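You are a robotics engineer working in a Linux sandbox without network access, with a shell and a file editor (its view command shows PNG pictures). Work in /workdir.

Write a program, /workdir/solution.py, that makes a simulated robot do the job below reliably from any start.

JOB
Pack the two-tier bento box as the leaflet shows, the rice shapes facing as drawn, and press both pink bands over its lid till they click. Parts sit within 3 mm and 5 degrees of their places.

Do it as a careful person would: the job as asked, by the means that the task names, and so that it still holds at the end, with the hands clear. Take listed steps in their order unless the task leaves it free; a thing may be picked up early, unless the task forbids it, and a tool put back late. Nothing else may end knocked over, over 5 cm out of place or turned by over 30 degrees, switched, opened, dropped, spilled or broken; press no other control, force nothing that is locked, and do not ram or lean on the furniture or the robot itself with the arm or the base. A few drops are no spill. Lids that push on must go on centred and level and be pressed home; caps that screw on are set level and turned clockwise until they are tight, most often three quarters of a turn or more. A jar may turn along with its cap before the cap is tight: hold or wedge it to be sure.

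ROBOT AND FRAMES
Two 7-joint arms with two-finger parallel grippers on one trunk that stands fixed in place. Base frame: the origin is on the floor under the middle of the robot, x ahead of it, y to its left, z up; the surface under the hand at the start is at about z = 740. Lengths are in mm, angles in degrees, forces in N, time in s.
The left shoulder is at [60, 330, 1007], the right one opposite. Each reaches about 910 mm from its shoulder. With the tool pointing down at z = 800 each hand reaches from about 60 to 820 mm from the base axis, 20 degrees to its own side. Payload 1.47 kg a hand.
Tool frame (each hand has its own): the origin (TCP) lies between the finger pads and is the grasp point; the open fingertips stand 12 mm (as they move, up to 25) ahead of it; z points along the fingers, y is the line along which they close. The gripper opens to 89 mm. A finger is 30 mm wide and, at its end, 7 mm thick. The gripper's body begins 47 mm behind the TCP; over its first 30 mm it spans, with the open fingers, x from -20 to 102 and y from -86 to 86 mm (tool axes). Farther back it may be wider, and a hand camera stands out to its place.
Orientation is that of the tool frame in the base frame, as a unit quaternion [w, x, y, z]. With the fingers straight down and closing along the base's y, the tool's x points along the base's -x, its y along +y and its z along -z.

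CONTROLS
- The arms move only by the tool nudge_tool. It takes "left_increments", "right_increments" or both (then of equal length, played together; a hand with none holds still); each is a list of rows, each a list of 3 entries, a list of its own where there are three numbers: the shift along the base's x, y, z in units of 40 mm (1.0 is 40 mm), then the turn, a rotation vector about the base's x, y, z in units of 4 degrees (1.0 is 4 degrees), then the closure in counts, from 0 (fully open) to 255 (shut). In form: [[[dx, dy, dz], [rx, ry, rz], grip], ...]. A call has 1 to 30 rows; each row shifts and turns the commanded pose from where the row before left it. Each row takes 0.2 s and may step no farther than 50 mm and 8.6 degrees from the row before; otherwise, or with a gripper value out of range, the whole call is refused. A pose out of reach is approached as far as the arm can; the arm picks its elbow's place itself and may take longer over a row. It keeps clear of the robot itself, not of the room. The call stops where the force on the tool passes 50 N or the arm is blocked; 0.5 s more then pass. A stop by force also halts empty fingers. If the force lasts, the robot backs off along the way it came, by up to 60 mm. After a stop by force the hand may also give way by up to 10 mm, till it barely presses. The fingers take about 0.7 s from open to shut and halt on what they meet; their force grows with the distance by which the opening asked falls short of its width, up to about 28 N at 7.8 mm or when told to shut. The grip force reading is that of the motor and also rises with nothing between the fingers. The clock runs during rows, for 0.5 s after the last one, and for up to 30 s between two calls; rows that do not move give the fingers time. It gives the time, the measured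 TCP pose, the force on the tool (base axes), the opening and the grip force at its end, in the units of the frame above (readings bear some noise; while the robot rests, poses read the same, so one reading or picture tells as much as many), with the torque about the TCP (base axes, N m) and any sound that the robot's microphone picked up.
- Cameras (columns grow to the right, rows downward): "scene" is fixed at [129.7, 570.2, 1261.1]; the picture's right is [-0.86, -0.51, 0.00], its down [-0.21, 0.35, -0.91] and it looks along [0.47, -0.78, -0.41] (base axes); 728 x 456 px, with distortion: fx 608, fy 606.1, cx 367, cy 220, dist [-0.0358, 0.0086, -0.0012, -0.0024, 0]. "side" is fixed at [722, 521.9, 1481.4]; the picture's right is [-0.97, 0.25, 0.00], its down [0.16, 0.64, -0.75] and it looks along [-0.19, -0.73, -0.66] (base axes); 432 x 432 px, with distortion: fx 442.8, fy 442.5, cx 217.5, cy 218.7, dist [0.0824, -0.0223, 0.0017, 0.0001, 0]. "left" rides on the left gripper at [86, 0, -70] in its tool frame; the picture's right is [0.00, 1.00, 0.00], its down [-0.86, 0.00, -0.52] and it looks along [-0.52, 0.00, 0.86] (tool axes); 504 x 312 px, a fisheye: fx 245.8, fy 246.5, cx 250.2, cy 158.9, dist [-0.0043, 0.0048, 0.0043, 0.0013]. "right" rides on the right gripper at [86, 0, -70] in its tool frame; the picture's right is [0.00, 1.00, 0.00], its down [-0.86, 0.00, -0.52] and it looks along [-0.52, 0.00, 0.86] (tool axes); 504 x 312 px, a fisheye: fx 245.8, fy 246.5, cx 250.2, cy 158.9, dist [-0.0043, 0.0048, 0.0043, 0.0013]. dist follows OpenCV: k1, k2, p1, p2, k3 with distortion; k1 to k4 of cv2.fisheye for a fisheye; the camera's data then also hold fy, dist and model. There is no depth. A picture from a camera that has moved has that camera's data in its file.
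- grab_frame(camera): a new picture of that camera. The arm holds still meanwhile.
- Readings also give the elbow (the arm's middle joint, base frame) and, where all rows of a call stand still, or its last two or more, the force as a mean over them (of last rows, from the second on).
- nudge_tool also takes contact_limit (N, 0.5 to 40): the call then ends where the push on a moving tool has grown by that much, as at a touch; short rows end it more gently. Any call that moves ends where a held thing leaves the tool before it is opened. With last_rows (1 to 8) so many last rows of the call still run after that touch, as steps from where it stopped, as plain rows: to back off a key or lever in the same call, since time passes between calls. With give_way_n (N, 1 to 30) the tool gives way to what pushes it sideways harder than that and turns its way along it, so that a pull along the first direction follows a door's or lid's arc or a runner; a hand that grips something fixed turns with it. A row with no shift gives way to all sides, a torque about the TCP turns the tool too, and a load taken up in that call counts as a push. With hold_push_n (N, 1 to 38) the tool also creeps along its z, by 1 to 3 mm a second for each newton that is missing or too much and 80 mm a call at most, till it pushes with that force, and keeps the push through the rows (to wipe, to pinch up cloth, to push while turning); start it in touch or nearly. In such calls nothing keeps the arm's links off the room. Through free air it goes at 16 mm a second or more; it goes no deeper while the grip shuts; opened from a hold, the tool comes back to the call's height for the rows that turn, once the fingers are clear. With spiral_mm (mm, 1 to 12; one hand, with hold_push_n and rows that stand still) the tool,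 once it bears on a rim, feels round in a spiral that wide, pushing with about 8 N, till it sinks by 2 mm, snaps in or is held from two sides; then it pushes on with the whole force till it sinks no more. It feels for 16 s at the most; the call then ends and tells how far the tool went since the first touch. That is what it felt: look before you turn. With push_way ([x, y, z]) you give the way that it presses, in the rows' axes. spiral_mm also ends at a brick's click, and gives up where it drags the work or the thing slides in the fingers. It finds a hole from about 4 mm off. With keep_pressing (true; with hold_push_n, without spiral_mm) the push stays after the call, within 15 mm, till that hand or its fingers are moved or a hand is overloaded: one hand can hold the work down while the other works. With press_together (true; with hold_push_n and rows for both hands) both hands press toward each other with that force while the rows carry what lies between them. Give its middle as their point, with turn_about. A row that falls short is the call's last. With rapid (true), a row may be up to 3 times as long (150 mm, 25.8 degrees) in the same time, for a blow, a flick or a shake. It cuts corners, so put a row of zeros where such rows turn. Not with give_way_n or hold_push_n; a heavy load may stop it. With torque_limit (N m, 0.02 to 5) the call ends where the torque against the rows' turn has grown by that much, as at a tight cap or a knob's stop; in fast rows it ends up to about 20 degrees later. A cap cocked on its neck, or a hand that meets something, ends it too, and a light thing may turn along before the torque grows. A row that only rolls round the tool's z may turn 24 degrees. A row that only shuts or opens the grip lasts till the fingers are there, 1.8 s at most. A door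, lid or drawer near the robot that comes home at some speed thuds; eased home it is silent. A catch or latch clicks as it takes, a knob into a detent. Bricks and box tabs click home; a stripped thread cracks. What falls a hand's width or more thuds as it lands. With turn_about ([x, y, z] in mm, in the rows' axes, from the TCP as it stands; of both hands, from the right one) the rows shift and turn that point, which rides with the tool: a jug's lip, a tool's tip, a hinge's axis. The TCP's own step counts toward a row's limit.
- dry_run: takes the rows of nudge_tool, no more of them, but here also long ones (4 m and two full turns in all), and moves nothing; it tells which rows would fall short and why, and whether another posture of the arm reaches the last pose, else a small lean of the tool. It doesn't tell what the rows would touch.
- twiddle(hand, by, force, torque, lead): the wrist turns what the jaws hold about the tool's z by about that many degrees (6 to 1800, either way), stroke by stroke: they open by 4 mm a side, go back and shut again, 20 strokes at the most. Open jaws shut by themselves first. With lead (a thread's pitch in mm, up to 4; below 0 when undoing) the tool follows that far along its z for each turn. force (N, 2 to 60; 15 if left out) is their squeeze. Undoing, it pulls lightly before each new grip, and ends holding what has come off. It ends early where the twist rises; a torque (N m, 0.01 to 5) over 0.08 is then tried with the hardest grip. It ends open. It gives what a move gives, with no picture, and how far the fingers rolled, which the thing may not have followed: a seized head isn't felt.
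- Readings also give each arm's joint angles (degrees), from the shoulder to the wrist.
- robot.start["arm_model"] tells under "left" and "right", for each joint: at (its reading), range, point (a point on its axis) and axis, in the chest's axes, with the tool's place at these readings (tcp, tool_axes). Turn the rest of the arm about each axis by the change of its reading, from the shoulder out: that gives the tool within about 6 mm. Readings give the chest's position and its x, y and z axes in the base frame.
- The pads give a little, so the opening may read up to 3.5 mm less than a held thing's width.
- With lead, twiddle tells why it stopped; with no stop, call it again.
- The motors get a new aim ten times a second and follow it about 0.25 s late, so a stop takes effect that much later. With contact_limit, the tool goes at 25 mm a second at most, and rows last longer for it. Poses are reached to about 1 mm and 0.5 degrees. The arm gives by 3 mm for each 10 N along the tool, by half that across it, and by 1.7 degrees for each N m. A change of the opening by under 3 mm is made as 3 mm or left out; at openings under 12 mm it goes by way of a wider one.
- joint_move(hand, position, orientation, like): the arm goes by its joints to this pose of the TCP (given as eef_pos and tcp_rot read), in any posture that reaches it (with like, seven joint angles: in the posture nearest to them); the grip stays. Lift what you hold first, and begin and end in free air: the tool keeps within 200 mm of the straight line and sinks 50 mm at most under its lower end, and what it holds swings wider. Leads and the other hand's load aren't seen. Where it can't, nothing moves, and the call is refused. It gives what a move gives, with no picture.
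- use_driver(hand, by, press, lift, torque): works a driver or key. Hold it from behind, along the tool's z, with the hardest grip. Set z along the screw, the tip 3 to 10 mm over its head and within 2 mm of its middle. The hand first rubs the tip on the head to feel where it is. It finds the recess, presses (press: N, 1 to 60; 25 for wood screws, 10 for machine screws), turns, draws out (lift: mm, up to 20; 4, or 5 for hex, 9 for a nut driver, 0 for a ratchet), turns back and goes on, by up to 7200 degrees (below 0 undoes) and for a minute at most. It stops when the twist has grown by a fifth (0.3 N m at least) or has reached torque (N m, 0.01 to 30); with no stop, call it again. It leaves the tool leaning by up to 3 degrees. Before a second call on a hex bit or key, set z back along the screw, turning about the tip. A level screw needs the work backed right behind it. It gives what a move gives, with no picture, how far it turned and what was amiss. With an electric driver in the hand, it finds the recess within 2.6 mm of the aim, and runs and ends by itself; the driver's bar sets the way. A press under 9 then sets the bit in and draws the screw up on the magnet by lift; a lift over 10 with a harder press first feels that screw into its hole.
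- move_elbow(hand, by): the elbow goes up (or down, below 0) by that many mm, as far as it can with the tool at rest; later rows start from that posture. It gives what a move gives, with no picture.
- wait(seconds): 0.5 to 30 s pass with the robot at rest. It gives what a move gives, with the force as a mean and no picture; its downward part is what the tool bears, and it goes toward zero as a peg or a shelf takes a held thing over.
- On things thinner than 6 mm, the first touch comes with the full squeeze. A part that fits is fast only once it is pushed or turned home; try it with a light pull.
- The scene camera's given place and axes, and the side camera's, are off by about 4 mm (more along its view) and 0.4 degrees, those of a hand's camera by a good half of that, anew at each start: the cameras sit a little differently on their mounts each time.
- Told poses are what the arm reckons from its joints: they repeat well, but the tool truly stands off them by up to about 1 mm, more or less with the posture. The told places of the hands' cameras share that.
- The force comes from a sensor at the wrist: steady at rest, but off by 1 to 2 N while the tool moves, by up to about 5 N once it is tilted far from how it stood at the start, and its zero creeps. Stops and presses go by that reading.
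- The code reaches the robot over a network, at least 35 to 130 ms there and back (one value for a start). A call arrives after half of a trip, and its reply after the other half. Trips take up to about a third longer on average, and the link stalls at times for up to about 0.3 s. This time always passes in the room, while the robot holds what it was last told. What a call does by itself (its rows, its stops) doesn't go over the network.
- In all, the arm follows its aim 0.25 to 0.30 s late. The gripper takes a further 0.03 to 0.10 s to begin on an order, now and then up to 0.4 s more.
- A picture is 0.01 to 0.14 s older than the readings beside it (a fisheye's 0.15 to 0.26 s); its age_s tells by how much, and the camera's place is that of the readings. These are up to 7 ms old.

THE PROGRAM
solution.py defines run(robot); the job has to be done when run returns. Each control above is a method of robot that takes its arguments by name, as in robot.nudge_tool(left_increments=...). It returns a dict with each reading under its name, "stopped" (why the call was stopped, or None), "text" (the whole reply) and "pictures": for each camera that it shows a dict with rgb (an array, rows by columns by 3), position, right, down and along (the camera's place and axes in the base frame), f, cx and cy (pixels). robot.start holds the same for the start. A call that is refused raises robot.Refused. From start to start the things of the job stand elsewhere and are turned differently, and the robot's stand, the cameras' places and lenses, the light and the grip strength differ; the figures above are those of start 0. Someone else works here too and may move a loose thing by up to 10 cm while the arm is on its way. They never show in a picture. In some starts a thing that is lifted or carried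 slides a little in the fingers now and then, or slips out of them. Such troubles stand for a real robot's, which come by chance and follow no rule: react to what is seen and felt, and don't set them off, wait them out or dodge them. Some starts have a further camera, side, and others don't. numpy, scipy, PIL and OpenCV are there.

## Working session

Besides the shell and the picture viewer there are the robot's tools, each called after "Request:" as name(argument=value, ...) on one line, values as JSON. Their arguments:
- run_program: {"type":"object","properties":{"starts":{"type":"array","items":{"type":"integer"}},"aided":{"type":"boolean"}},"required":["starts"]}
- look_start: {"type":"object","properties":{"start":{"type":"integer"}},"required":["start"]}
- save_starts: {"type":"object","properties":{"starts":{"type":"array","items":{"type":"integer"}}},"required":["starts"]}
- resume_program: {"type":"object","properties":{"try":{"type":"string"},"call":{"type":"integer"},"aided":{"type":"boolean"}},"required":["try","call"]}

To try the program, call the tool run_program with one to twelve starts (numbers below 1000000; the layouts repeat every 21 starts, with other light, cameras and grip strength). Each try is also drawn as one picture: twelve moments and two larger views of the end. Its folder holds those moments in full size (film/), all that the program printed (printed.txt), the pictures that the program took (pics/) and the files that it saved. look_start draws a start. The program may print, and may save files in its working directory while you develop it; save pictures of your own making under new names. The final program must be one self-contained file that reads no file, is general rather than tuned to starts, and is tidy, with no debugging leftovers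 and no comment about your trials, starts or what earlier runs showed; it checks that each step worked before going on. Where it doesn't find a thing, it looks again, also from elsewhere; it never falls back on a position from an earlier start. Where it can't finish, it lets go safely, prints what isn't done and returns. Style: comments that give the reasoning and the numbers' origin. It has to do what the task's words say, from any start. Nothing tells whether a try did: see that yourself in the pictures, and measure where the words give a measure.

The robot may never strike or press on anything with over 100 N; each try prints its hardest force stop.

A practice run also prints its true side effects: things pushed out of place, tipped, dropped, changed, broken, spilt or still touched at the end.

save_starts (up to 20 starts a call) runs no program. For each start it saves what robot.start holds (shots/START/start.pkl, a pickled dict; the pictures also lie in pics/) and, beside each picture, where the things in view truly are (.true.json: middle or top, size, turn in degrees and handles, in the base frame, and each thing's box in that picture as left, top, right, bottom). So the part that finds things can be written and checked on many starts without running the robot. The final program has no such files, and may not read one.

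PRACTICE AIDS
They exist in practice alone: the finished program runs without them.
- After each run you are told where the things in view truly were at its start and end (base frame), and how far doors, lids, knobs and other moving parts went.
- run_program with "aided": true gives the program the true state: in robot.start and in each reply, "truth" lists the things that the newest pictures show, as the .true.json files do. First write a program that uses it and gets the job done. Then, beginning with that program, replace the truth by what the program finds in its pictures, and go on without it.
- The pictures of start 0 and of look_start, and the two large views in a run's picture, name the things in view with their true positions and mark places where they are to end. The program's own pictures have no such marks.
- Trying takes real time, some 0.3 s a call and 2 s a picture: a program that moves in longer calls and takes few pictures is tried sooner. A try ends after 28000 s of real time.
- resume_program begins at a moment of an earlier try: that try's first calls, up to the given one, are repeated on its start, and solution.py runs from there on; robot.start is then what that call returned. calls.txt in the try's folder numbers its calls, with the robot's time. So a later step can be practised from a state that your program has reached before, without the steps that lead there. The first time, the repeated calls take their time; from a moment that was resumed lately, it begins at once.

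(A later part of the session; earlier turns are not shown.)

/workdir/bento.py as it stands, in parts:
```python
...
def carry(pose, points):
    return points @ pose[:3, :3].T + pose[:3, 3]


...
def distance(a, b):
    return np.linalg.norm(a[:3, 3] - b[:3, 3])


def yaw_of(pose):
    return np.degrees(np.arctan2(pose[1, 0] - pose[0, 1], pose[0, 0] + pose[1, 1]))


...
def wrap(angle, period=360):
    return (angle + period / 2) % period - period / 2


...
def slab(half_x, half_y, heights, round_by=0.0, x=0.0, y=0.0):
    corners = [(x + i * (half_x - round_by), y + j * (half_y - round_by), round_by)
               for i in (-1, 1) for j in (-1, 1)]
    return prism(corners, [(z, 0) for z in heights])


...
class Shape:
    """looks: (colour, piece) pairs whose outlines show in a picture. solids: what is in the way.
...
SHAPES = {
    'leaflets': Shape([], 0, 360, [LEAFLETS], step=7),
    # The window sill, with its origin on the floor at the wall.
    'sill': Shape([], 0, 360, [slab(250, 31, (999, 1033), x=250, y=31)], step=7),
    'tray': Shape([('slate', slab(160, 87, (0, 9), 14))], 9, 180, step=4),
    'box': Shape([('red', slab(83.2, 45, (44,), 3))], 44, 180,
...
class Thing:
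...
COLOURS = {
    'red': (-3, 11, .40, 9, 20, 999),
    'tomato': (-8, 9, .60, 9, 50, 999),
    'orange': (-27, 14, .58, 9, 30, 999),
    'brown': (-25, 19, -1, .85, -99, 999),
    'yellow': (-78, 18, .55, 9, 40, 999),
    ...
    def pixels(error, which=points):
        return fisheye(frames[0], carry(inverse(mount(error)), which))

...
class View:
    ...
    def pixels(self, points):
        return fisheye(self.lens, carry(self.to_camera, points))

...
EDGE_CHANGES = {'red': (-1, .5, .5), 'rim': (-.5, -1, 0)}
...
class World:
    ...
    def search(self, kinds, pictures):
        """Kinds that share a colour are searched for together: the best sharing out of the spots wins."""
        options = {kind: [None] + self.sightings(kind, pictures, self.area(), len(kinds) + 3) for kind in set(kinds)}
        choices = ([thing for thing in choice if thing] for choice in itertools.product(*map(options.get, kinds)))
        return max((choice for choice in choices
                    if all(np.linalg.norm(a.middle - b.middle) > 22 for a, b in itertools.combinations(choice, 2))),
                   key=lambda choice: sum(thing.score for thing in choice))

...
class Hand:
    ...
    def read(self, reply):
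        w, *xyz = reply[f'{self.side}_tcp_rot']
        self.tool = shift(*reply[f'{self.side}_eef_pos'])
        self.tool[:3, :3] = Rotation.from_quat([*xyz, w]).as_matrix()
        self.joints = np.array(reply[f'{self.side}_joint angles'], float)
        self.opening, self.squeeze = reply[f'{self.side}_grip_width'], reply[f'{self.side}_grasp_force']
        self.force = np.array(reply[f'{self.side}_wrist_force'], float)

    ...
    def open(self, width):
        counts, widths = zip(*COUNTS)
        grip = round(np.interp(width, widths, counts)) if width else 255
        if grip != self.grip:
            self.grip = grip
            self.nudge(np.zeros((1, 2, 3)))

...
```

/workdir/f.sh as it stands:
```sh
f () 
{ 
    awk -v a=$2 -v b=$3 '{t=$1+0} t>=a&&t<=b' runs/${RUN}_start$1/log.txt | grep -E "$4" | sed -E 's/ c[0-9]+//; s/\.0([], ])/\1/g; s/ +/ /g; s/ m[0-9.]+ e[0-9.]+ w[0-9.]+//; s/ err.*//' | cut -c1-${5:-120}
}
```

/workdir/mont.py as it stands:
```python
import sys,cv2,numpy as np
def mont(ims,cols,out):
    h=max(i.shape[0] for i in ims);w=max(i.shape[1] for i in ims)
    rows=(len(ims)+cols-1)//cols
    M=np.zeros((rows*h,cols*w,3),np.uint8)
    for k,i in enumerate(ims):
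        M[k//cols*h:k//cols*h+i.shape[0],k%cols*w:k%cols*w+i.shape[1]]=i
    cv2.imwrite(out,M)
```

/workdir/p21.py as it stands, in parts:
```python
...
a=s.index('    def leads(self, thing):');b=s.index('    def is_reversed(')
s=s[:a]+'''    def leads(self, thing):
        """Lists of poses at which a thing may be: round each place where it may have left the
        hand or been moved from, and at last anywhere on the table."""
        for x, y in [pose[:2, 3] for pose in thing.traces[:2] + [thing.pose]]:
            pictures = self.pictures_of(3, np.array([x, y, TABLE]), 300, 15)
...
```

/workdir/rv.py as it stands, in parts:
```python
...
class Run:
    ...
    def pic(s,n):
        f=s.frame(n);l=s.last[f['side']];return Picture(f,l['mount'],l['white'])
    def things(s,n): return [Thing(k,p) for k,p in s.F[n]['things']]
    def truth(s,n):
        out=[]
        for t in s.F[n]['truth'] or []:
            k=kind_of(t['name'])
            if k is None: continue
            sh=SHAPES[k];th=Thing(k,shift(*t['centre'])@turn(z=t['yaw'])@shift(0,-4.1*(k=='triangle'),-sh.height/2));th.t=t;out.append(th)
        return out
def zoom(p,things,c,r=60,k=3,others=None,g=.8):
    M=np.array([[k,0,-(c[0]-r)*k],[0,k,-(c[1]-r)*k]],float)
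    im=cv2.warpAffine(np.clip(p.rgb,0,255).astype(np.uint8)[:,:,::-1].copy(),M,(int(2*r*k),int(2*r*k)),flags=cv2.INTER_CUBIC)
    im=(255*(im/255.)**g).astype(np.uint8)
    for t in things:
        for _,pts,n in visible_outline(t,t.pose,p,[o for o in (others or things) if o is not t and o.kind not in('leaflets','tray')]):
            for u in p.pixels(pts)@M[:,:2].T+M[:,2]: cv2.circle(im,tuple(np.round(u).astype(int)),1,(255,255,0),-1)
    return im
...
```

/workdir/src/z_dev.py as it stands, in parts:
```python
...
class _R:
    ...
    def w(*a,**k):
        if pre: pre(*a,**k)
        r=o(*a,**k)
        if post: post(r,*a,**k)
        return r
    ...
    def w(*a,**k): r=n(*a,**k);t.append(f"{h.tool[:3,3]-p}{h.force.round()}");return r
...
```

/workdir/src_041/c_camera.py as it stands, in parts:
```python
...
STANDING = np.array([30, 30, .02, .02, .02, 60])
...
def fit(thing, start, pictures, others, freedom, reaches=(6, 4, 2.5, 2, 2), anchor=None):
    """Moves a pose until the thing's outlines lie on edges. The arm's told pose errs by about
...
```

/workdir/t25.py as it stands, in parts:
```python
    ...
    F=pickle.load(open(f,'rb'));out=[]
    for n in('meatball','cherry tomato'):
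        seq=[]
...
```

```bash
cd /workdir && cat rv.py | head -50
```

```text
# rv.py: pictures of a run of the real program
import sys,glob,pickle,cv2,numpy as np
from bento import *
from mont import mont
from off import draw,kind_of
np.set_printoptions(precision=1,suppress=True,linewidth=200)
class Run:
    def __init__(s,name):
        s.d=glob.glob(f'runs/{name}*')[0] if '_' not in name else f"runs/{name.split('_')[0]}_start{name.split('_')[1]}"
        s.F={f['n']:f for f in pickle.load(open(s.d+'/frames.pkl','rb'))}
        s.files=[f for f in sorted(glob.glob(s.d+'/pics/*.png'),key=lambda f:int(f.split('/')[-1].split('_')[0])) if '/000_' not in f]
        s.last={}
        for f in s.F.values(): s.last[f['side']]=f
    def frame(s,n): return dict(s.F[n],rgb=cv2.imread(s.files[n-1])[:,:,::-1].copy())
    def pic(s,n):
        f=s.frame(n);l=s.last[f['side']];return Picture(f,l['mount'],l['white'])
    def things(s,n): return [Thing(k,p) for k,p in s.F[n]['things']]
    def truth(s,n):
        out=[]
        for t in s.F[n]['truth'] or []:
            k=kind_of(t['name'])
            if k is None: continue
            sh=SHAPES[k];th=Thing(k,shift(*t['centre'])@turn(z=t['yaw'])@shift(0,-4.1*(k=='triangle'),-sh.height/2));th.t=t;out.append(th)
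        return out
def zoom(p,things,c,r=60,k=3,others=None,g=.8):
    M=np.array([[k,0,-(c[0]-r)*k],[0,k,-(c[1]-r)*k]],float)
    im=cv2.warpAffine(np.clip(p.rgb,0,255).astype(np.uint8)[:,:,::-1].copy(),M,(int(2*r*k),int(2*r*k)),flags=cv2.INTER_CUBIC)
    im=(255*(im/255.)**g).astype(np.uint8)
    for t in things:
        for _,pts,n in visible_outline(t,t.pose,p,[o for o in (others or things) if o is not t and o.kind not in('leaflets','tray')]):
            for u in p.pixels(pts)@M[:,:2].T+M[:,2]: cv2.circle(im,tuple(np.round(u).astype(int)),1,(255,255,0),-1)
    return im
class Fake:
    class Refused(Exception): pass
    def __init__(s,st): s.start=pickle.load(open(f'shots/{st}/start.pkl','rb'))
def job_at(R,n):
    j=Job(Fake(0));F=R.F[n];W=j.world;W.things=R.things(n);W.wall=F['wall'];W.left=F['left'];W.floor=TABLE;W.sill.pose=shift(y=W.wall)
    for h in j.hands:
        if h.side==F['side']: h.joints=F['joints'];h.tool=h.aim=F['tool'];h.opening=F['opening'];j.hand=h
        h.mount=R.last[h.side]['mount']
    o=j.hand.other;o.joints=o.posture(REST[o.side])[0];o.tool=o.aim=REST[o.side];o.settle()
    return j
if __name__=='__main__':
    R=Run(sys.argv[1]);ims=[]
    k=float(sys.argv[2])
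    for n in map(int,sys.argv[4:]):
        p=R.pic(n);im=draw(p,[t for t in R.things(n) if t.kind not in('leaflets','tray')],k if k>1 else 1)
        cv2.putText(im,str(n),(2,14),0,.5,(0,255,255),1);ims.append(im if k>=1 else cv2.resize(im,None,fx=k,fy=k,interpolation=cv2.INTER_AREA))
    mont(ims,int(sys.argv[3]),'v/a.png')
```

```bash
cd /workdir && cat > t26.py <<'EOF'
from rv import *
ims=[]
for run,kind,ns in (('044_55','meatball',(69,70,71,74,76,77,86,104,149)),):
    R=Run(run)
    for n in ns:
        p=R.pic(n);t=[t for t in R.truth(n) if t.kind==kind][0];c=p.pixels(np.array([t.t['centre']]))[0]
        im=zoom(p,[],c,50,2.6);cv2.circle(im,(130,130),2,(0,255,0),-1);cv2.putText(im,f"{n} t{t.t['tilt']} y{t.t['yaw']}",(2,14),0,.5,(0,255,255),1);ims.append(im)
mont(ims,5,'v/a.png')
EOF
OMP_NUM_THREADS=1 python t26.py; RUN=044; . ./f.sh; f 55 681 799 "." 170
```

```text
681s p68 stack 340.3,-37.7,779 y-89.8 t0 | true [341, -38, 804] y-90 t0
681s p68 RESULT cup [0.5 0. ] -0.5,-0.1,0 y0 t0 true [-0.1 -0.3] y-58 t0 z789.0
681s p68 == meatball (-56.7, 21.5, 11.5)
697s p70 locate meatball 801.3,-226.3,740 y0 t0 m0.41 | true [801, -227, 753] y-173 t104
697s p70 ASIDE meatball
697s p70 take right 799.1,-234.5,774.1 y75 t33 [38. 26.4 23.9 34. ]
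715s p71 hover 801,-226.5,740 y0 t0 | true [801, -227, 753] y-173 t104
717s p71 grip 25.7 4.5 [-0.4 -0.2 0.6]
734s p71 load 24.8 2.9 
736s p71 release 400.4,-238,740.6 y104.8 t0.3 [0.8 0.5 0.6] 3.0
739s p71 weak 34 33.5 0.1
748s p73 locate meatball 401.5,-238.9,740 y104.8 t0 m0.46 | true [401, -239, 753] y-72 t104
748s p73 take right 401.5,-238.9,781.5 y89.8 t0 [38. 24.4 21.6 24.8]
754s p74 hover 401.6,-239.3,739.7 y104.8 t0 | true [401, -239, 753] y-72 t104
756s p74 grip 24.3 4.8 [-0.5 0.3 0.5]
776s p75 stack 341.2,-38.2,779 y-90 t0 | true [341, -38, 804] y-90 t0
776s p75 load 24.3 5 | true [326, 18, 861] y18 t103
782s p75 release 362.9,18.6,794.2 y-165.1 t0.1 [-0.3 0. 0.2] 5.0
786s p75 weak 27.3 26.7 0.0
791s p76 stack 340.5,-38.1,779 y-90.1 t0 | true [340, -38, 804] y-90 t0
795s p77 stack 340.1,-33.9,779 y-89.9 t0 | true [340, -38, 804] y-90 t0
799s p78 stack 340.2,-38.4,779 y-90.1 t0 | true [340, -38, 804] y-90 t0
799s p78 RESULT meatball [3.4 0. ] -3.4,0.4,-0 y-0 t0 mo0.23 true [-2.3 0.4] y102 t79 z787.0
799s p78 stack 340.5,-38.2,779 y-90.1 t0 | true [340, -38, 804] y-90 t0
799s p78 RESULT cup [0.2 0. ] 0,0.2,0 y-0 t0 true [1. 0.4] y258 t0 z789.0
799s p78 DRAG meatball
```

View /workdir/v/a.png

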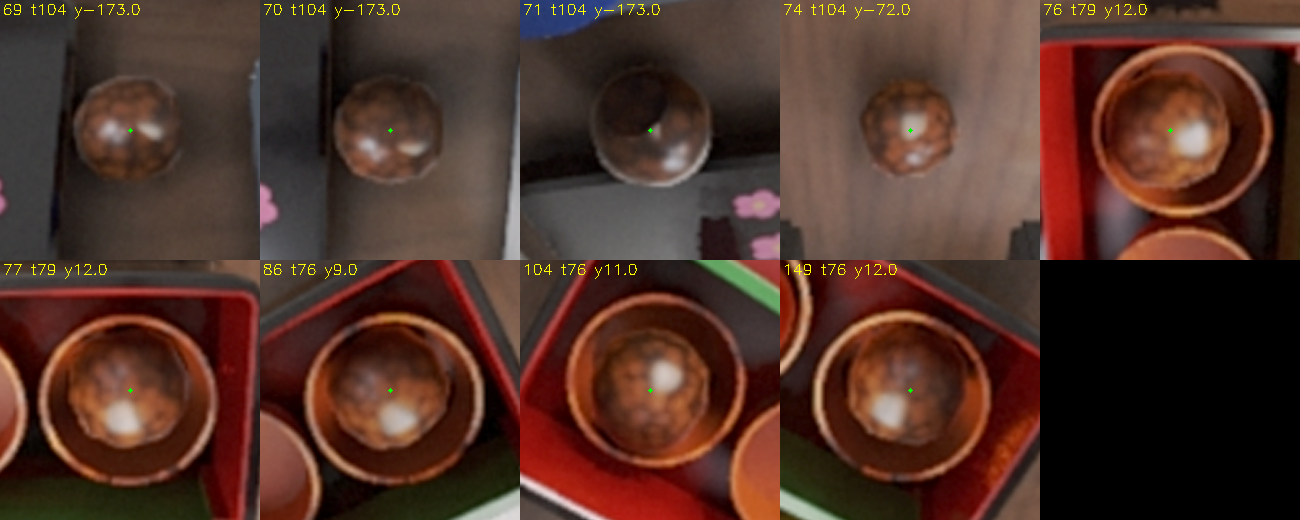

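```bash
cd /workdir && cat > t27.py <<'EOF'
import re,glob,collections,numpy as np,sys
E=[]
for r in sys.argv[1:]:
  for f in sorted(glob.glob(f'runs/{r}_*/log.txt')):
    L=open(f).read().split('\n');bad=[];seen=set()
    for i,l in enumerate(L):
        if ' == ' in l: k=l.split(' == ')[1][:4]
        m=re.search(r'p(\d+) +stack.* m(\S+) e(\S+) w(\S+) .*err \[(.*?)\] dy(\S+)',l)
        if m and m[1] not in seen:
            seen.add(m[1]);e=np.array(m[5].split(),float)[:2];v=' load ' in L[i+1];E.append((*e,v))
            if np.abs(e).max()>2.2: bad.append(f"p{m[1]}{k}{'V'*v}({e[0]:.1f},{e[1]:.1f})m{m[2]}")
    if bad: print(f[5:-8],*bad)
E=np.array(E)
for v in 0,1: X=E[E[:,2]==v,:2];print(v,len(X),X.mean(0),X.std(0))
EOF
python t27.py 040 041 043 044; grep -B1 "stopped on its way" runs/044_start55/log.txt | cut -c1-200
```

```text
040_start40 p112fish(0.5,-2.3)m0.51
040_start42 p62tierV(-0.0,4.6)m0.17 p127cup (-0.4,4.5)m0.32
044_start55 p77meat(0.1,4.1)m0.26 p86meat(0.3,4.6)m0.27 p149meat(-0.8,4.7)m0.25 p171band(-0.6,2.6)m0.26
044_start56 p91meat(-0.1,5.0)m0.31
0 910 [0.01692308 0.11615385] [0.53509718 0.77226123]
1 489 [-0.04519427  0.11697342] [0.56451149 0.70991967]
853s c590 p84    .. joint_move stopped (right hand): the held thing left the tool; the commanded pose is now the measured one  [([313.4, 48.8, 858.1], [-0.9, -0.5, -0.1])]
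853s c590 p84  SETBACK the right arm stopped on its way (stopped (right hand): the  m0.57 e0.61 w0.54
--
932s c652 p97    .. joint_move stopped (right hand): the held thing left the tool; the commanded pose is now the measured one  [([387.3, -17.4, 859.7], [-0.7, 2.5, -1.3])]
932s c652 p97  SETBACK the right arm stopped on its way (stopped (right hand): the  m0.49 e0.56 w0.41
```

```bash
cd /workdir && cat > t28.py <<'EOF'
from rv import *
for run,n,kind in (('040_42',62,'box'),('040_42',127,'tier'),('044_55',77,'tier'),('044_55',86,'tier'),('044_55',149,'tier'),('044_55',102,'tier'),('044_55',103,'tier'),('044_55',171,'lid'),('044_56',91,'tier'),('040_40',112,'tier')):
    R=Run(run);T=R.things(n);h=[t for t in T if t.kind==kind][0];p=R.pic(n)
    if kind!='lid': h.riders=[t for t in T if t.kind=='divider' and distance(t.pose,h.pose)<32]
    tr=[t for t in R.truth(n) if t.kind==kind][0]
    o=[]
    for re in (8,5,3,2,2),(4,3,2,2),(3,2,2):
        r=fit(h,h.pose,[p],T,STANDING,re,p);o.append(f'{(r.pose-tr.pose)[:3,3]} m{r.merit:.2f} w{r.weakest:.2f}')
    print(run,n,(h.pose-tr.pose)[:2,3],*o)
EOF
OMP_NUM_THREADS=1 python t28.py; sed -n 282,325p src/c_camera.py
```

```text
040_42 62 [-0.1  0.4] [-0.   4.6  0.5] m0.17 w0.25 [0.  0.5 0.5] m0.16 w0.26 [-0.   0.4  0.5] m0.16 w0.25
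040_42 127 [-0.5  0.1] [-0.4  4.5  0.5] m0.32 w0.51 [-0.5  0.3  0.5] m0.25 w0.24 [-0.5  0.3  0.5] m0.25 w0.24
044_55 77 [ 0.5 -0.1] [0.1 4.1 0.5] m0.26 w0.43 [0.1 1.1 0.5] m0.14 w0.26 [0.  1.1 0.5] m0.14 w0.26
044_55 86 [0.4 0. ] [0.3 4.6 0.5] m0.27 w0.40 [0.2 1.2 0.5] m0.24 w0.34 [0.2 1.2 0.5] m0.23 w0.34
044_55 149 [-0.2  0.4] [-0.8  4.7  0.5] m0.25 w0.41 [-0.7  1.   0.5] m0.27 w0.38 [-0.7  1.   0.5] m0.27 w0.38
044_55 102 [-12.8   1.8] [-7.6  1.   0.5] m0.13 w0.02 [-13.3   0.9   0.5] m0.13 w0.00 [-10.9   1.    0.5] m0.13 w0.00
044_55 103 [-0.5  1.5] [0.4 0.6 0.5] m0.25 w0.32 [0.4 0.6 0.5] m0.25 w0.32 [0.4 0.6 0.5] m0.25 w0.32
044_55 171 [0.5 1.1] [-0.6  2.6  0.5] m0.26 w0.35 [-0.6  2.6  0.5] m0.26 w0.35 [-0.6  2.6  0.5] m0.26 w0.36
044_56 91 [-0.5  0.9] [-0.1  5.   0.5] m0.31 w0.41 [-0.1  1.2  0.5] m0.21 w0.23 [-0.2  1.2  0.5] m0.21 w0.23
040_40 112 [ 0.2 -0.3] [ 0.5 -2.3  0.5] m0.51 w0.46 [ 0.5 -2.2  0.5] m0.51 w0.46 [ 0.6 -0.7  0.5] m0.41 w0.45
def fit(thing, start, pictures, others, freedom, reaches=(6, 4, 2.5, 2, 2), anchor=None):
    """Moves a pose until the thing's outlines lie on edges. The arm's told pose errs by about
    0.5 mm and 0.3 degrees, so the thing may show a little aside in each picture. It may not in
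    the anchor picture: the pose then holds for the tool as it stood for that one."""
    # A cup is modelled as solid, but a ball shows in it.
    harmless = ('leaflets', 'tray') + ('cup',) * (thing.kind in BALLS)
    others = [o for o in others if o.kind not in harmless and distance(o.pose, start) < o.shape.radius + 220]
    slack = [.01 if p is anchor else .5 + .005 * np.linalg.norm(p.eye - start[:3, 3]) for p in pictures]
    prior = np.diag(np.r_[freedom, np.repeat(slack, 3)] ** -2.0)
    pose, moved = start, np.zeros(len(prior))
    for reach in reaches:
        middle, rows = carry(pose, thing.shape.middle), []
        for i, picture in enumerate(pictures):
            aside = slice(6 + 3 * i, 9 + 3 * i)
            for colour, points, normals in visible_outline(thing, shift(*moved[aside]) @ pose, picture, others):
                offset, scale, sharp, apt, contrast = find_edges(picture, colour, points, normals, reach)
                slope = np.zeros((len(points), len(moved)))
                slope[:, :3] = slope[:, aside] = normals
                slope[:, 3:6] = np.radians(np.cross(points - middle, normals))
                rows.append(np.c_[offset, sharp, apt, contrast, scale, slope * scale[:, None]])
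        if not rows:
            return Fit(pose)
        rows = np.vstack(rows)
        (offset, sharp, apt, contrast, scale), slope, step = rows.T[:5], rows[:, 5:], np.zeros(len(moved))
        for spread in np.array([1, .6, .35, .25]) * reach:
            # Neighbouring points share their errors, so each counts as good to 2 px only.
            weight = sharp * apt / (1 + ((offset - slope @ step) / spread) ** 2) / 4
            step = np.linalg.solve(slope.T * weight @ slope + prior, slope.T * weight @ offset - prior @ moved)
        moved += step
        pose = shift(*step[:3]) @ about(middle, turn(*step[3:6])) @ pose
    if not thing.shape.repeat:
        pose = pose @ turn(z=-yaw_of(inverse(start) @ pose))
    on_edge = sharp * np.exp(-.5 * ((offset - slope @ step) / np.maximum(.7, .5 * scale)) ** 2)
    facing = (unit(slope[:, :2]) @ turn(z=yaw_of(pose))[:2, :2]) ** 4
    weakest = (apt * on_edge @ facing / (facing.sum(0) + 1)).min()
    strain = np.linalg.norm(moved[6:] / np.repeat(slack, 3)) / len(pictures) ** .5
    return Fit(pose, (apt * on_edge).mean(), weakest, *np.sum([contrast, on_edge], 1) / (len(rows) + 10), strain)


def shades(picture, points):
    """Brightness at points, on a log scale. The food's patterns are clearest in green."""
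    return np.log(sample(picture.rgb, picture.pixels(points))[..., 1] + 8)
```

```bash
cd /workdir && cat > t29.py <<'EOF'
from rv import *
ims=[]
for run,n,kind in (('040_42',127,'tier'),('044_55',77,'tier'),('044_56',91,'tier'),('044_55',101,'tier')):
    R=Run(run);T=R.things(n);h=[t for t in T if t.kind==kind][0];p=R.pic(n)
    rid=[t for t in T if t.kind=='divider' and distance(t.pose,h.pose)<32]
    c=p.pixels(carry(h.pose,np.array([[-30,0,45.]])))[0]
    ims.append(zoom(p,[h]+rid,c,140,1.7,T))
mont(ims,2,'v/a.png')
EOF
OMP_NUM_THREADS=1 python t29.py; sed -n 215,268p src/c_camera.py; RUN=044; . ./f.sh; f 55 929 956 "." 170
```

```text
EDGE_CHANGES = {'red': (-1, .5, .5), 'rim': (-.5, -1, 0)}


def visible_outline(thing, pose, picture, others):
    """For each colour the points of a thing's outline that a picture shows, with normals."""
    for rider in thing.riders:
        yield from visible_outline(rider, pose @ inverse(thing.pose) @ rider.pose, picture, others)
    others = [other for other in others if other is not thing]
    pieces = [(colour, carry(pose, piece)) for colour, piece in thing.shape.looks]
    step = np.clip(thing.shape.radius / 12, 2, 8)
    outlines = [picture.outline(piece, step) for _, piece in pieces]
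    for i, ((colour, _), (points, normals)) in enumerate(zip(pieces, outlines)):
        keep = picture.shows(points + 2 * normals) & picture.shows(points)
        if not keep.any():
            continue
        keep &= ~hidden(points, picture.eye, others)
        probes = picture.pixels(points + normals)
        for j, (loop, _) in enumerate(outlines):
            # A piece that stands on another colour keeps its outline there.
            if j != i and (pieces[j][0] == colour or j < i):
                polygon = picture.pixels(loop).astype(np.float32)
                keep &= [cv2.pointPolygonTest(polygon, tuple(p), False) < 0 for p in probes.tolist()]
        if keep.any():
            yield colour, points[keep], normals[keep]


def find_edges(picture, colour, points, normals, reach):
    """Looks across an outline, up to reach px, for the step from a colour to anything else.
    Returns the offsets in px, px per mm, and from 0 to 1: how sharp each step is, how well its
    colours fit, and the colour's step at the outline itself."""
    at = picture.pixels(points)
    across = picture.pixels(points + normals) - at
    scale = np.linalg.norm(across, axis=1)
    steps = np.arange(-reach - 6, reach + 6.1, .5)
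    line = at[:, None] + unit(across)[:, None] * steps[:, None]
    rise = ndimage.gaussian_filter1d(sample(picture.rgb, line), 1.4, axis=1, order=1)
    if colour in EDGE_CHANGES:
        rise = np.maximum(rise @ EDGE_CHANGES[colour], 0)
    else:
        rise = np.linalg.norm(rise @ EDGE_WEIGHTS, axis=2)
    rise, steps = 2 * rise[:, 12:-12], steps[12:-12]
    share = ndimage.uniform_filter1d(sample(picture.share(colour), line), 5, axis=1)
    # Colours are compared 2 px to either side; the meatball's speckle takes 5 px to fade.
    apart = 10 if colour == 'brown' else 4
    inside, outside = (share[:, 12 + way:12 + way + len(steps)] for way in (-4, apart))
    contrast = .15 + .25 * inside + .6 * np.maximum(inside - outside, 0)
    crest = rise >= ndimage.maximum_filter1d(rise, 3, axis=1)
    crest[:, [0, -1]] = False
    merit = crest * np.sqrt(rise) * contrast * np.exp(-.5 * (steps / reach) ** 2)
    best, rows = merit.argmax(1), np.arange(len(at))
    return (steps[0] + .5 * peak(rise, best), scale, crest[rows, best] * ramp(rise[rows, best], 1, 9),
            contrast[rows, best], (inside - outside)[:, len(steps) // 2])


929s p97 stack 339.8,-34.3,779 y-91.5 t0 | true [340, -35, 804] y-91 t0
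929s p97 RESULT meatball [2.7 0. ] -2.7,-0,0 y0 t0 mo0.22 true [-1.9 0. ] y100 t76 z787.0
929s p97 stack 340.2,-35.2,779 y-91.4 t0 | true [340, -35, 804] y-91 t0
929s p97 RESULT cup [1.1 0. ] 1,-0.4,-0 y0 t0 true [0.5 0.2] y258 t0 z789.0
929s p97 DRAG meatball
932s p97 .. joint_move stopped (right hand): the held thing left the tool; the commanded pose is now the measured one [([387.3, -17.4, 859.7], [-0.7, 2.5, -1.3])]
932s p97 SETBACK the right arm stopped on its way (stopped (right hand): the
934s p97 == meatball (-56.7, 21.5, 11.5)
947s p102 stack MOVED 352.5,-35.5,779 y-90.4 t0 | true [353, -37, 804] y-90 t0
952s p103 stack 353.4,-36.4,779 y-90.5 t0 | true [353, -37, 804] y-90 t0
956s p104 stack 353.1,-37.3,779 y-90.5 t0 | true [353, -37, 804] y-90 t0
956s p104 RESULT meatball [3.8 0. ] -3.4,-1.7,0 y-0 t0 mo0.29 true [-3.5 -2. ] y101 t76 z787.0
956s p104 stack 353,-32.3,779 y-90.5 t0 | true [353, -37, 804] y-90 t0
956s p104 stack 353.4,-32.4,779 y-90.5 t0 | true [353, -37, 804] y-90 t0
956s p104 stack 353.1,-33.1,779 y-90.6 t0 | true [353, -37, 804] y-90 t0
956s p104 RESULT cup [3.8 0. ] 3,-2.3,0 y-0 t0 true [-1.2 -2.1] y258 t0 z789.0
956s p104 DRAG meatball
```

View /workdir/v/a.png

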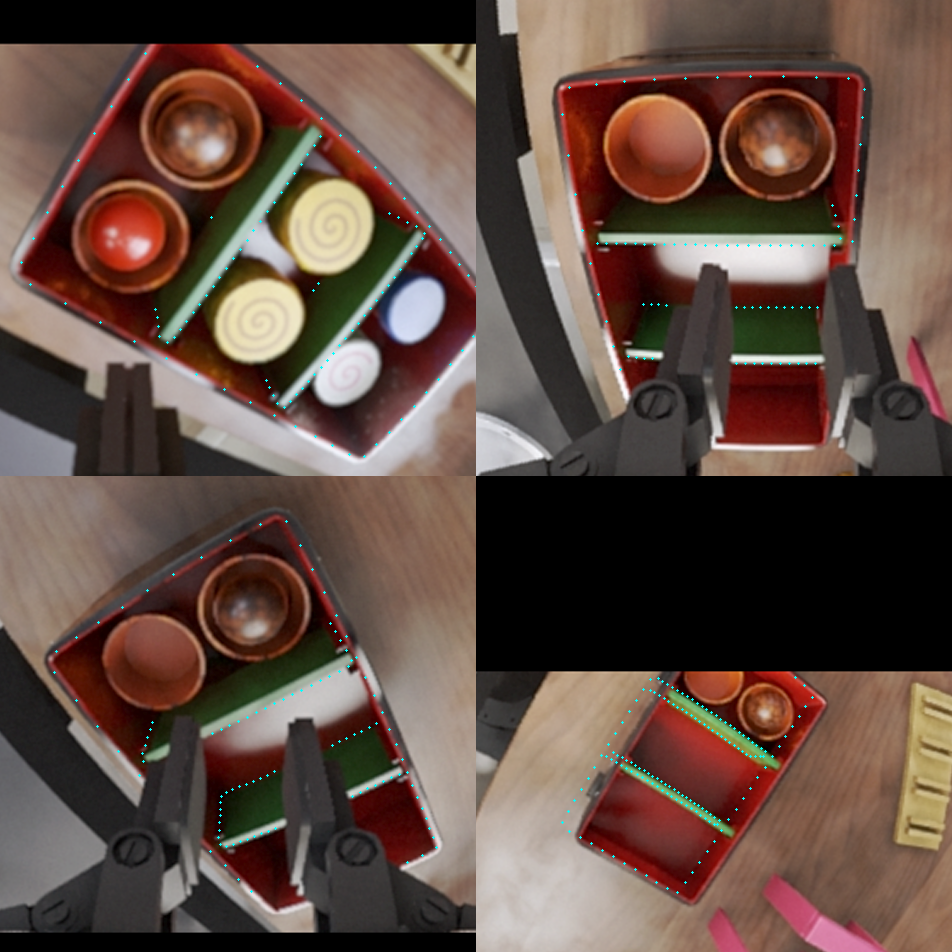

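```bash
cd /workdir && sed -n 1,135p src/c_camera.py
```

```text
# ------------------------------------------------------------------------------------- pictures

# Colours after white balance, as angle and length of (log R/G, log B/G) and as brightness:
# (hue, its spread, least and most length, least and most brightness), read off the parts.
COLOURS = {
    'red': (-3, 11, .40, 9, 20, 999),
    'tomato': (-8, 9, .60, 9, 50, 999),
    'orange': (-27, 14, .58, 9, 30, 999),
    'brown': (-25, 19, -1, .85, -99, 999),
    'yellow': (-78, 18, .55, 9, 40, 999),
    'green': (-128, 32, .25, 9, 15, 999),
    'blue': (122, 30, .50, 9, 30, 999),
    'slate': (130, 40, .08, .50, 25, 200),
    'pink': (19, 15, .17, 9, 50, 999),
    'rose': (12, 13, .17, .9, 40, 999),
    'white': (0, 999, -1, .24, 80, 999),
    'rim': (-29, 14, .30, 9, 70, 999),
    # The black lid mirrors the lamps, so it may be of any brightness.
    'lacquer': (0, 999, -1, .11, -99, 999),
    'sauce': (0, 999, -1, 9, -99, 36),
}
# The camera's nominal place on the gripper; the columns are the picture's right, down and along.
MOUNT = shift(86, 0, -70) @ turn(y=-31.16) @ turn(z=90)
# Edges of one open finger that show against anything (tool frame), and how many points on each.
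FINGER_EDGES = [((-10.99, 44.83, 11.74), (9.01, 44.74, 11.63), 20),
                ((-13.92, 44.43, 7.01), (-13.43, 44.20, -17.97), 24),
                ((16.35, 51.18, 9.12), (16.87, 50.85, 1.16), 10),
                ((10.75, 56.38, -7.17), (11.45, 55.89, -19.17), 14),
                ((15.08, 50.00, 11.35), (15.04, 47.80, 11.36), 5)]


def fisheye(lens, points):
    """Pixels of points in the camera's own frame."""
    across = np.maximum(np.hypot(points[..., 0], points[..., 1]), 1e-9)
    angle = np.arctan2(across, points[..., 2])
    square, k = angle * angle, lens['dist']
    scale = angle * (1 + square * (k[0] + square * (k[1] + square * (k[2] + square * k[3])))) / across
    return np.stack([lens['f'] * scale * points[..., 0] + lens['cx'],
                     lens['fy'] * scale * points[..., 1] + lens['cy']], -1)


def sample(image, pixels):
    pixels = pixels.astype(np.float32)
    return cv2.remap(image, pixels[..., 0], pixels[..., 1], cv2.INTER_LINEAR)


def peak(rows, index):
    """Where the parabola through each row's entry and its two neighbours peaks."""
    index = np.clip(index, 1, rows.shape[1] - 2)
    a, b, c = (rows[np.arange(len(rows)), index + i] for i in (-1, 0, 1))
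    return index + np.clip((a - c) / (2 * np.minimum(a - 2 * b + c, -1e-6)), -1, 1)


def find_mount(frames):
    """The camera's true place on the gripper, from where the open fingers show. In the mean of
    many frames the room blurs away and the dark fingers stay sharp."""
    grey = np.mean([frame['rgb'].mean(2) for frame in frames], 0)
    edges = [(np.linspace(a, b, n) * (1, s, 1), s) for s in (-1, 1) for a, b, n in FINGER_EDGES]
    points = np.vstack([p for p, _ in edges])
    along = np.vstack([np.gradient(p, axis=0) for p, _ in edges])
    middles = np.vstack([np.tile((5, 47 * s, -5), (len(p), 1)) for p, s in edges])

    def mount(error):
        return MOUNT @ shift(*error[:3]) @ turn(*-error[3:])

    def pixels(error, which=points):
        return fisheye(frames[0], carry(inverse(mount(error)), which))

    error = np.zeros(6)
    for reach in (14, 6, 3, 2):
        at = pixels(error)
        normal = unit(pixels(error, points + along) - at)[:, ::-1] * (-1, 1)
        normal *= np.sign(((at - pixels(error, middles)) * normal).sum(1))[:, None]
        steps = np.arange(-reach - 1, reach + 1.1, .25)
        line = at[:, None] + normal[:, None] * steps[:, None]
        profile = ndimage.map_coordinates(grey, [line[..., 1], line[..., 0]])
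        rise = profile[:, 6:] - profile[:, :-6]
        seen = at + normal * (steps[3] + .25 * peak(rise, rise.argmax(1)))[:, None]
        # Mounts are off by about 2.5 mm and 0.25 degrees; edges are good to 0.6 px.
        error = least_squares(lambda e: np.r_[((pixels(e) - seen) * normal).sum(1),
                                              .6 * e[:3] / 2.5, .6 * e[3:] / .25],
                              error, loss='soft_l1', f_scale=.5).x
    return mount(error)


def find_white(frames):
    """Gains that make paper and plaster neutral. They are the pale things that stand behind the
    parts; glare on the wood would mislead."""
    behind = np.mgrid[900:1400:15, -700:600:15, TABLE:TABLE + 1].reshape(3, -1).T
    pale = []
    for frame in frames:
        pixels = fisheye(frame, carry(inverse(frame['tool'] @ MOUNT), behind))
        inside = (np.abs(pixels - (250, 100)) < (215, 92)).all(1)
        pale.append(frame['rgb'][tuple(pixels[inside, ::-1].astype(int).T)] + 1.0)
    pale = np.vstack(pale)
    pale = pale[(pale.min(1) > .7 * pale.max(1)) & (pale.max(1) < 250) & (pale.min(1) > 100)]
    return np.median(pale.mean(1, keepdims=True) / pale, 0) if len(pale) > 30 else np.ones(3)


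class View:
    """What a hand's camera has before it, with the tool at a pose and the jaws at an opening."""

    def __init__(self, lens, tool, opening, mount):
        self.lens, self.tool = lens, tool
        self.eye, self.to_camera = (tool @ mount)[:3, 3], inverse(tool @ mount)
        # The lens lights a circle of 265 px; the fingers and the gripper's body hide the rest.
        self.clear = np.zeros(lens['rgb'].shape[:2], np.uint8)
        cv2.circle(self.clear, (round(lens['cx']), round(lens['cy'])), 255, 1, -1)
        self.clear[:2] = self.clear[292:] = self.clear[:, :3] = self.clear[:, -3:] = 0
        for box in box_corners(hand_boxes(round(opening))[:8]):
            self.paint(self.clear, carry(tool, box), 0, 2)

    def pixels(self, points):
        return fisheye(self.lens, carry(self.to_camera, points))

    def outline(self, corners, step):
        """Points a step apart on a convex piece's outline, with their outward normals."""
        rays = corners - self.eye
        ahead = unit(unit(rays).mean(0))
        right = unit(np.cross(ahead, (.31, .89, .33)))
        flat = rays @ np.array([right, np.cross(ahead, right)]).T / np.maximum(rays @ ahead, 1)[:, None]
        loop = corners[cv2.convexHull(flat.astype(np.float32), returnPoints=False)[:, 0]]
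        sides = np.roll(loop, -1, 0) - loop
        # Lengths as they show: a side that runs along the ray gets no points.
        lengths = np.linalg.norm(np.cross(sides, unit(loop - self.eye)), axis=1) + 1e-9
        ends = np.cumsum(lengths)
        at = np.arange(min(step, ends[-1]) / 2, ends[-1], step)
        side = np.searchsorted(ends, at)
        points = loop[side] + sides[side] * (1 - (ends[side] - at) / lengths[side])[:, None]
        return points, unit(np.cross(sides[side], points - self.eye))

    def paint(self, mask, corners, value, grow):
        points, _ = self.outline(corners, 3)
        if carry(self.to_camera, points)[:, 2].max() > 0:
```

```bash
cd /workdir && sed -n 140,215p src/c_camera.py; cat > t30.py <<'EOF'
# replay of measure_stack with other looks of the packed divider
import bento,re
from rv import *
from multiprocessing import Pool
COLOURS['mint']=(0,999,-1,9,80,999);EDGE_CHANGES['mint']=(0,-1,0)
COLOURS['mint2']=(0,999,-1,9,80,999);EDGE_CHANGES['mint2']=(.5,-1.2,0)
D=SHAPES['divider']
V=[D]+[Shape([(c,slab(2,43.5,(33,)))],33,180,D.solids) for c in('mint','mint2')]
def one(f):
    name=f.split('/')[1].replace('start','');R=Run(name);out=[];seen=set();L=open(f).read().split('\n')
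    for i,l in enumerate(L):
        m=re.search(r'p(\d+) +stack +\S+,\S+,(\S+) ',l)
        if not m or m[1] in seen or float(m[2])>800: continue
        seen.add(m[1]);n=int(m[1]);kind='box' if float(m[2])<760 else 'tier'
        T=R.things(n);h=[t for t in T if t.kind==kind][0]
        h.riders=[t for t in T if t.kind=='divider' and distance(t.pose,h.pose)<32]
        tr=[t for t in R.truth(n) if t.kind==kind][0]
        if not h.riders or distance(tr.pose,h.pose)>6: continue
        p=R.pic(n);row=[' load ' in L[i+1]]
        for v in V:
            for t in h.riders: t.shape=v
            r=fit(h,h.pose,[p],T,STANDING,(8,5,3,2,2),p);row+=[*(r.pose-tr.pose)[:2,3],wrap(yaw_of(r.pose)-yaw_of(tr.pose),180),r.merit,r.all_round]
        out.append(row)
    return out
with Pool(2) as P: E=np.array(sum(P.map(one,sorted(glob.glob('runs/04[04]_*/log.txt'))),[]),float)
np.set_printoptions(precision=2)
for v in 0,1:
    for k in range(len(V)):
        X=E[E[:,0]==v,1+5*k:6+5*k];print(v,k,len(X),X[:,:3].mean(0),X[:,:3].std(0),'>2:',(np.abs(X[:,:2]).max(1)>2).sum(),np.abs(X[:,:2]).max().round(1),'merit',np.percentile(X[:,3],[0,1,5,50]),'notround',(X[:,4]==0).sum())
EOF
OMP_NUM_THREADS=1 timeout 570 python t30.py
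```

```text
    def shows(self, points):
        pixels = np.round(self.pixels(points)).astype(int)
        rows, columns = self.clear.shape
        return self.clear[np.clip(pixels[..., 1], 0, rows - 1), np.clip(pixels[..., 0], 0, columns - 1)] > 0


class Picture(View):
    """A hand camera's frame, to which the tool's pose and opening of that moment were added."""

    def __init__(self, frame, mount, white):
        super().__init__(frame, frame['tool'], frame['opening'], mount)
        self.rgb = (frame['rgb'] * white).astype(np.float32)
        smooth = cv2.GaussianBlur(self.rgb, (0, 0), .7)
        logs = np.log(smooth + 8)
        a, b = logs[..., 0] - logs[..., 1], logs[..., 2] - logs[..., 1]
        self.hue, self.vivid, self.bright = np.degrees(np.arctan2(b, a)), np.hypot(a, b), smooth.max(2)
        self.shares = {}

    def unlike_wood(self, brown):
        """The meatball has the wood's hue, but it is speckled, and by 0.1 to 0.3 more vivid than
        the wood round it, which stays under 0.4."""
        vivid = np.where(brown, np.minimum(self.vivid, .4), 0)
        around = cv2.resize(cv2.medianBlur((255 * vivid[::4, ::4]).astype(np.uint8), 25), vivid.shape[::-1]) / 255
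        around = np.maximum(around, np.median(vivid[brown]) if brown.any() else 0)
        grey = np.log(self.rgb.sum(2) + 24)
        speckle = np.abs(cv2.GaussianBlur(grey, (0, 0), 1) - cv2.GaussianBlur(grey, (0, 0), 2.5))
        speckle = cv2.GaussianBlur(np.minimum(speckle, .08), (0, 0), 1.5)
        return np.sqrt(ramp(cv2.GaussianBlur(self.vivid, (0, 0), 1) - around, 0, .15) * ramp(speckle, .005, .04))

    def share(self, colour):
        """How much each pixel is of that colour, 0 to 1."""
        if colour not in self.shares:
            hue, spread, dull, vivid, dark, bright = COLOURS[colour]
            if colour in ('tomato', 'orange'):
                # Where they are brightly lit, these turn toward yellow.
                glow = 10 * ramp(self.bright, 140, 200)
                hue, spread = hue - glow, spread + glow
            share = ramp(np.abs(wrap(self.hue - hue)), 1.3 * spread, .7 * spread)
            share *= ramp(self.vivid, dull - .05, dull + .05) * ramp(self.vivid, vivid + .05, vivid - .05)
            share *= ramp(self.bright, dark - 12, dark + 12) * ramp(self.bright, bright + 12, bright - 12)
            if colour == 'brown':
                share *= self.unlike_wood(share > .5)
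            if colour == 'white':
                # Glare makes the wood and the tray pale too, but seldom quite as pale.
                share *= ramp(self.vivid, .35, .07) * (1 - self.share('slate') * ramp(self.bright, 175, 145))
            self.shares[colour] = share.astype(np.float32)
        return self.shares[colour]


def hidden(points, eye, things, grow=.5):
    """Which points have one of the things between them and the eye."""
    result = np.zeros(len(points), bool)
    for thing in things:
        to_thing = inverse(thing.pose)
        start = carry(to_thing, points)[:, None]
        way = carry(to_thing, eye) - start
        way = np.where(np.abs(way) < 1e-6, 1e-6, way)
        low = (thing.shape.bounds[:, 0] - grow - start) / way
        high = (thing.shape.bounds[:, 1] + grow - start) / way
        enter, leave = np.minimum(low, high).max(2), np.maximum(low, high).min(2)
        result |= ((np.maximum(enter, .01) < leave) & (enter < 1)).any(1)
    return result


# ------------------------------------------------------------------------------------- fitting

# How far a fit may stray from its start: x, y, z, then the turns about them.
STANDING = np.array([30, 30, .02, .02, .02, 60])
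ROUGH = np.array([30, 30, 2, .02, .02, 60])
FREE = np.array([30, 30, 10, 25, 25, 60])
NEARLY_STANDING = np.array([30, 30, .7, .02, .02, 60])
# Brightness counts half as much as colour, since shadows and glare make edges too.
EDGE_WEIGHTS = (np.eye(3) - .5 / 3).astype(np.float32)
# Where a stronger edge lies close by (a highlight on the box's black rim, the inner side of a
# cup's rim), only this change of red, green and blue counts.
EDGE_CHANGES = {'red': (-1, .5, .5), 'rim': (-.5, -1, 0)}
0 0 459 [ 0.07  0.08 -0.07] [0.49 0.83 0.3 ] >2: 6 5.0 merit [0.17 0.21 0.24 0.38] notround 0
0 1 459 [ 0.06  0.07 -0.07] [0.49 0.79 0.3 ] >2: 3 8.5 merit [0.07 0.34 0.4  0.56] notround 1
0 2 459 [ 0.06  0.07 -0.07] [0.49 0.68 0.3 ] >2: 2 2.1 merit [0.32 0.34 0.4  0.56] notround 0
1 0 240 [-0.04  0.01 -0.02] [0.54 0.72 0.31] >2: 2 4.6 merit [0.17 0.22 0.25 0.38] notround 0
1 1 240 [-0.04 -0.01 -0.03] [0.54 0.65 0.31] >2: 2 2.5 merit [0.23 0.26 0.38 0.53] notround 0
1 2 240 [-0.04 -0.   -0.03] [0.54 0.65 0.3 ] >2: 2 2.4 merit [0.23 0.27 0.39 0.53] notround 0
```

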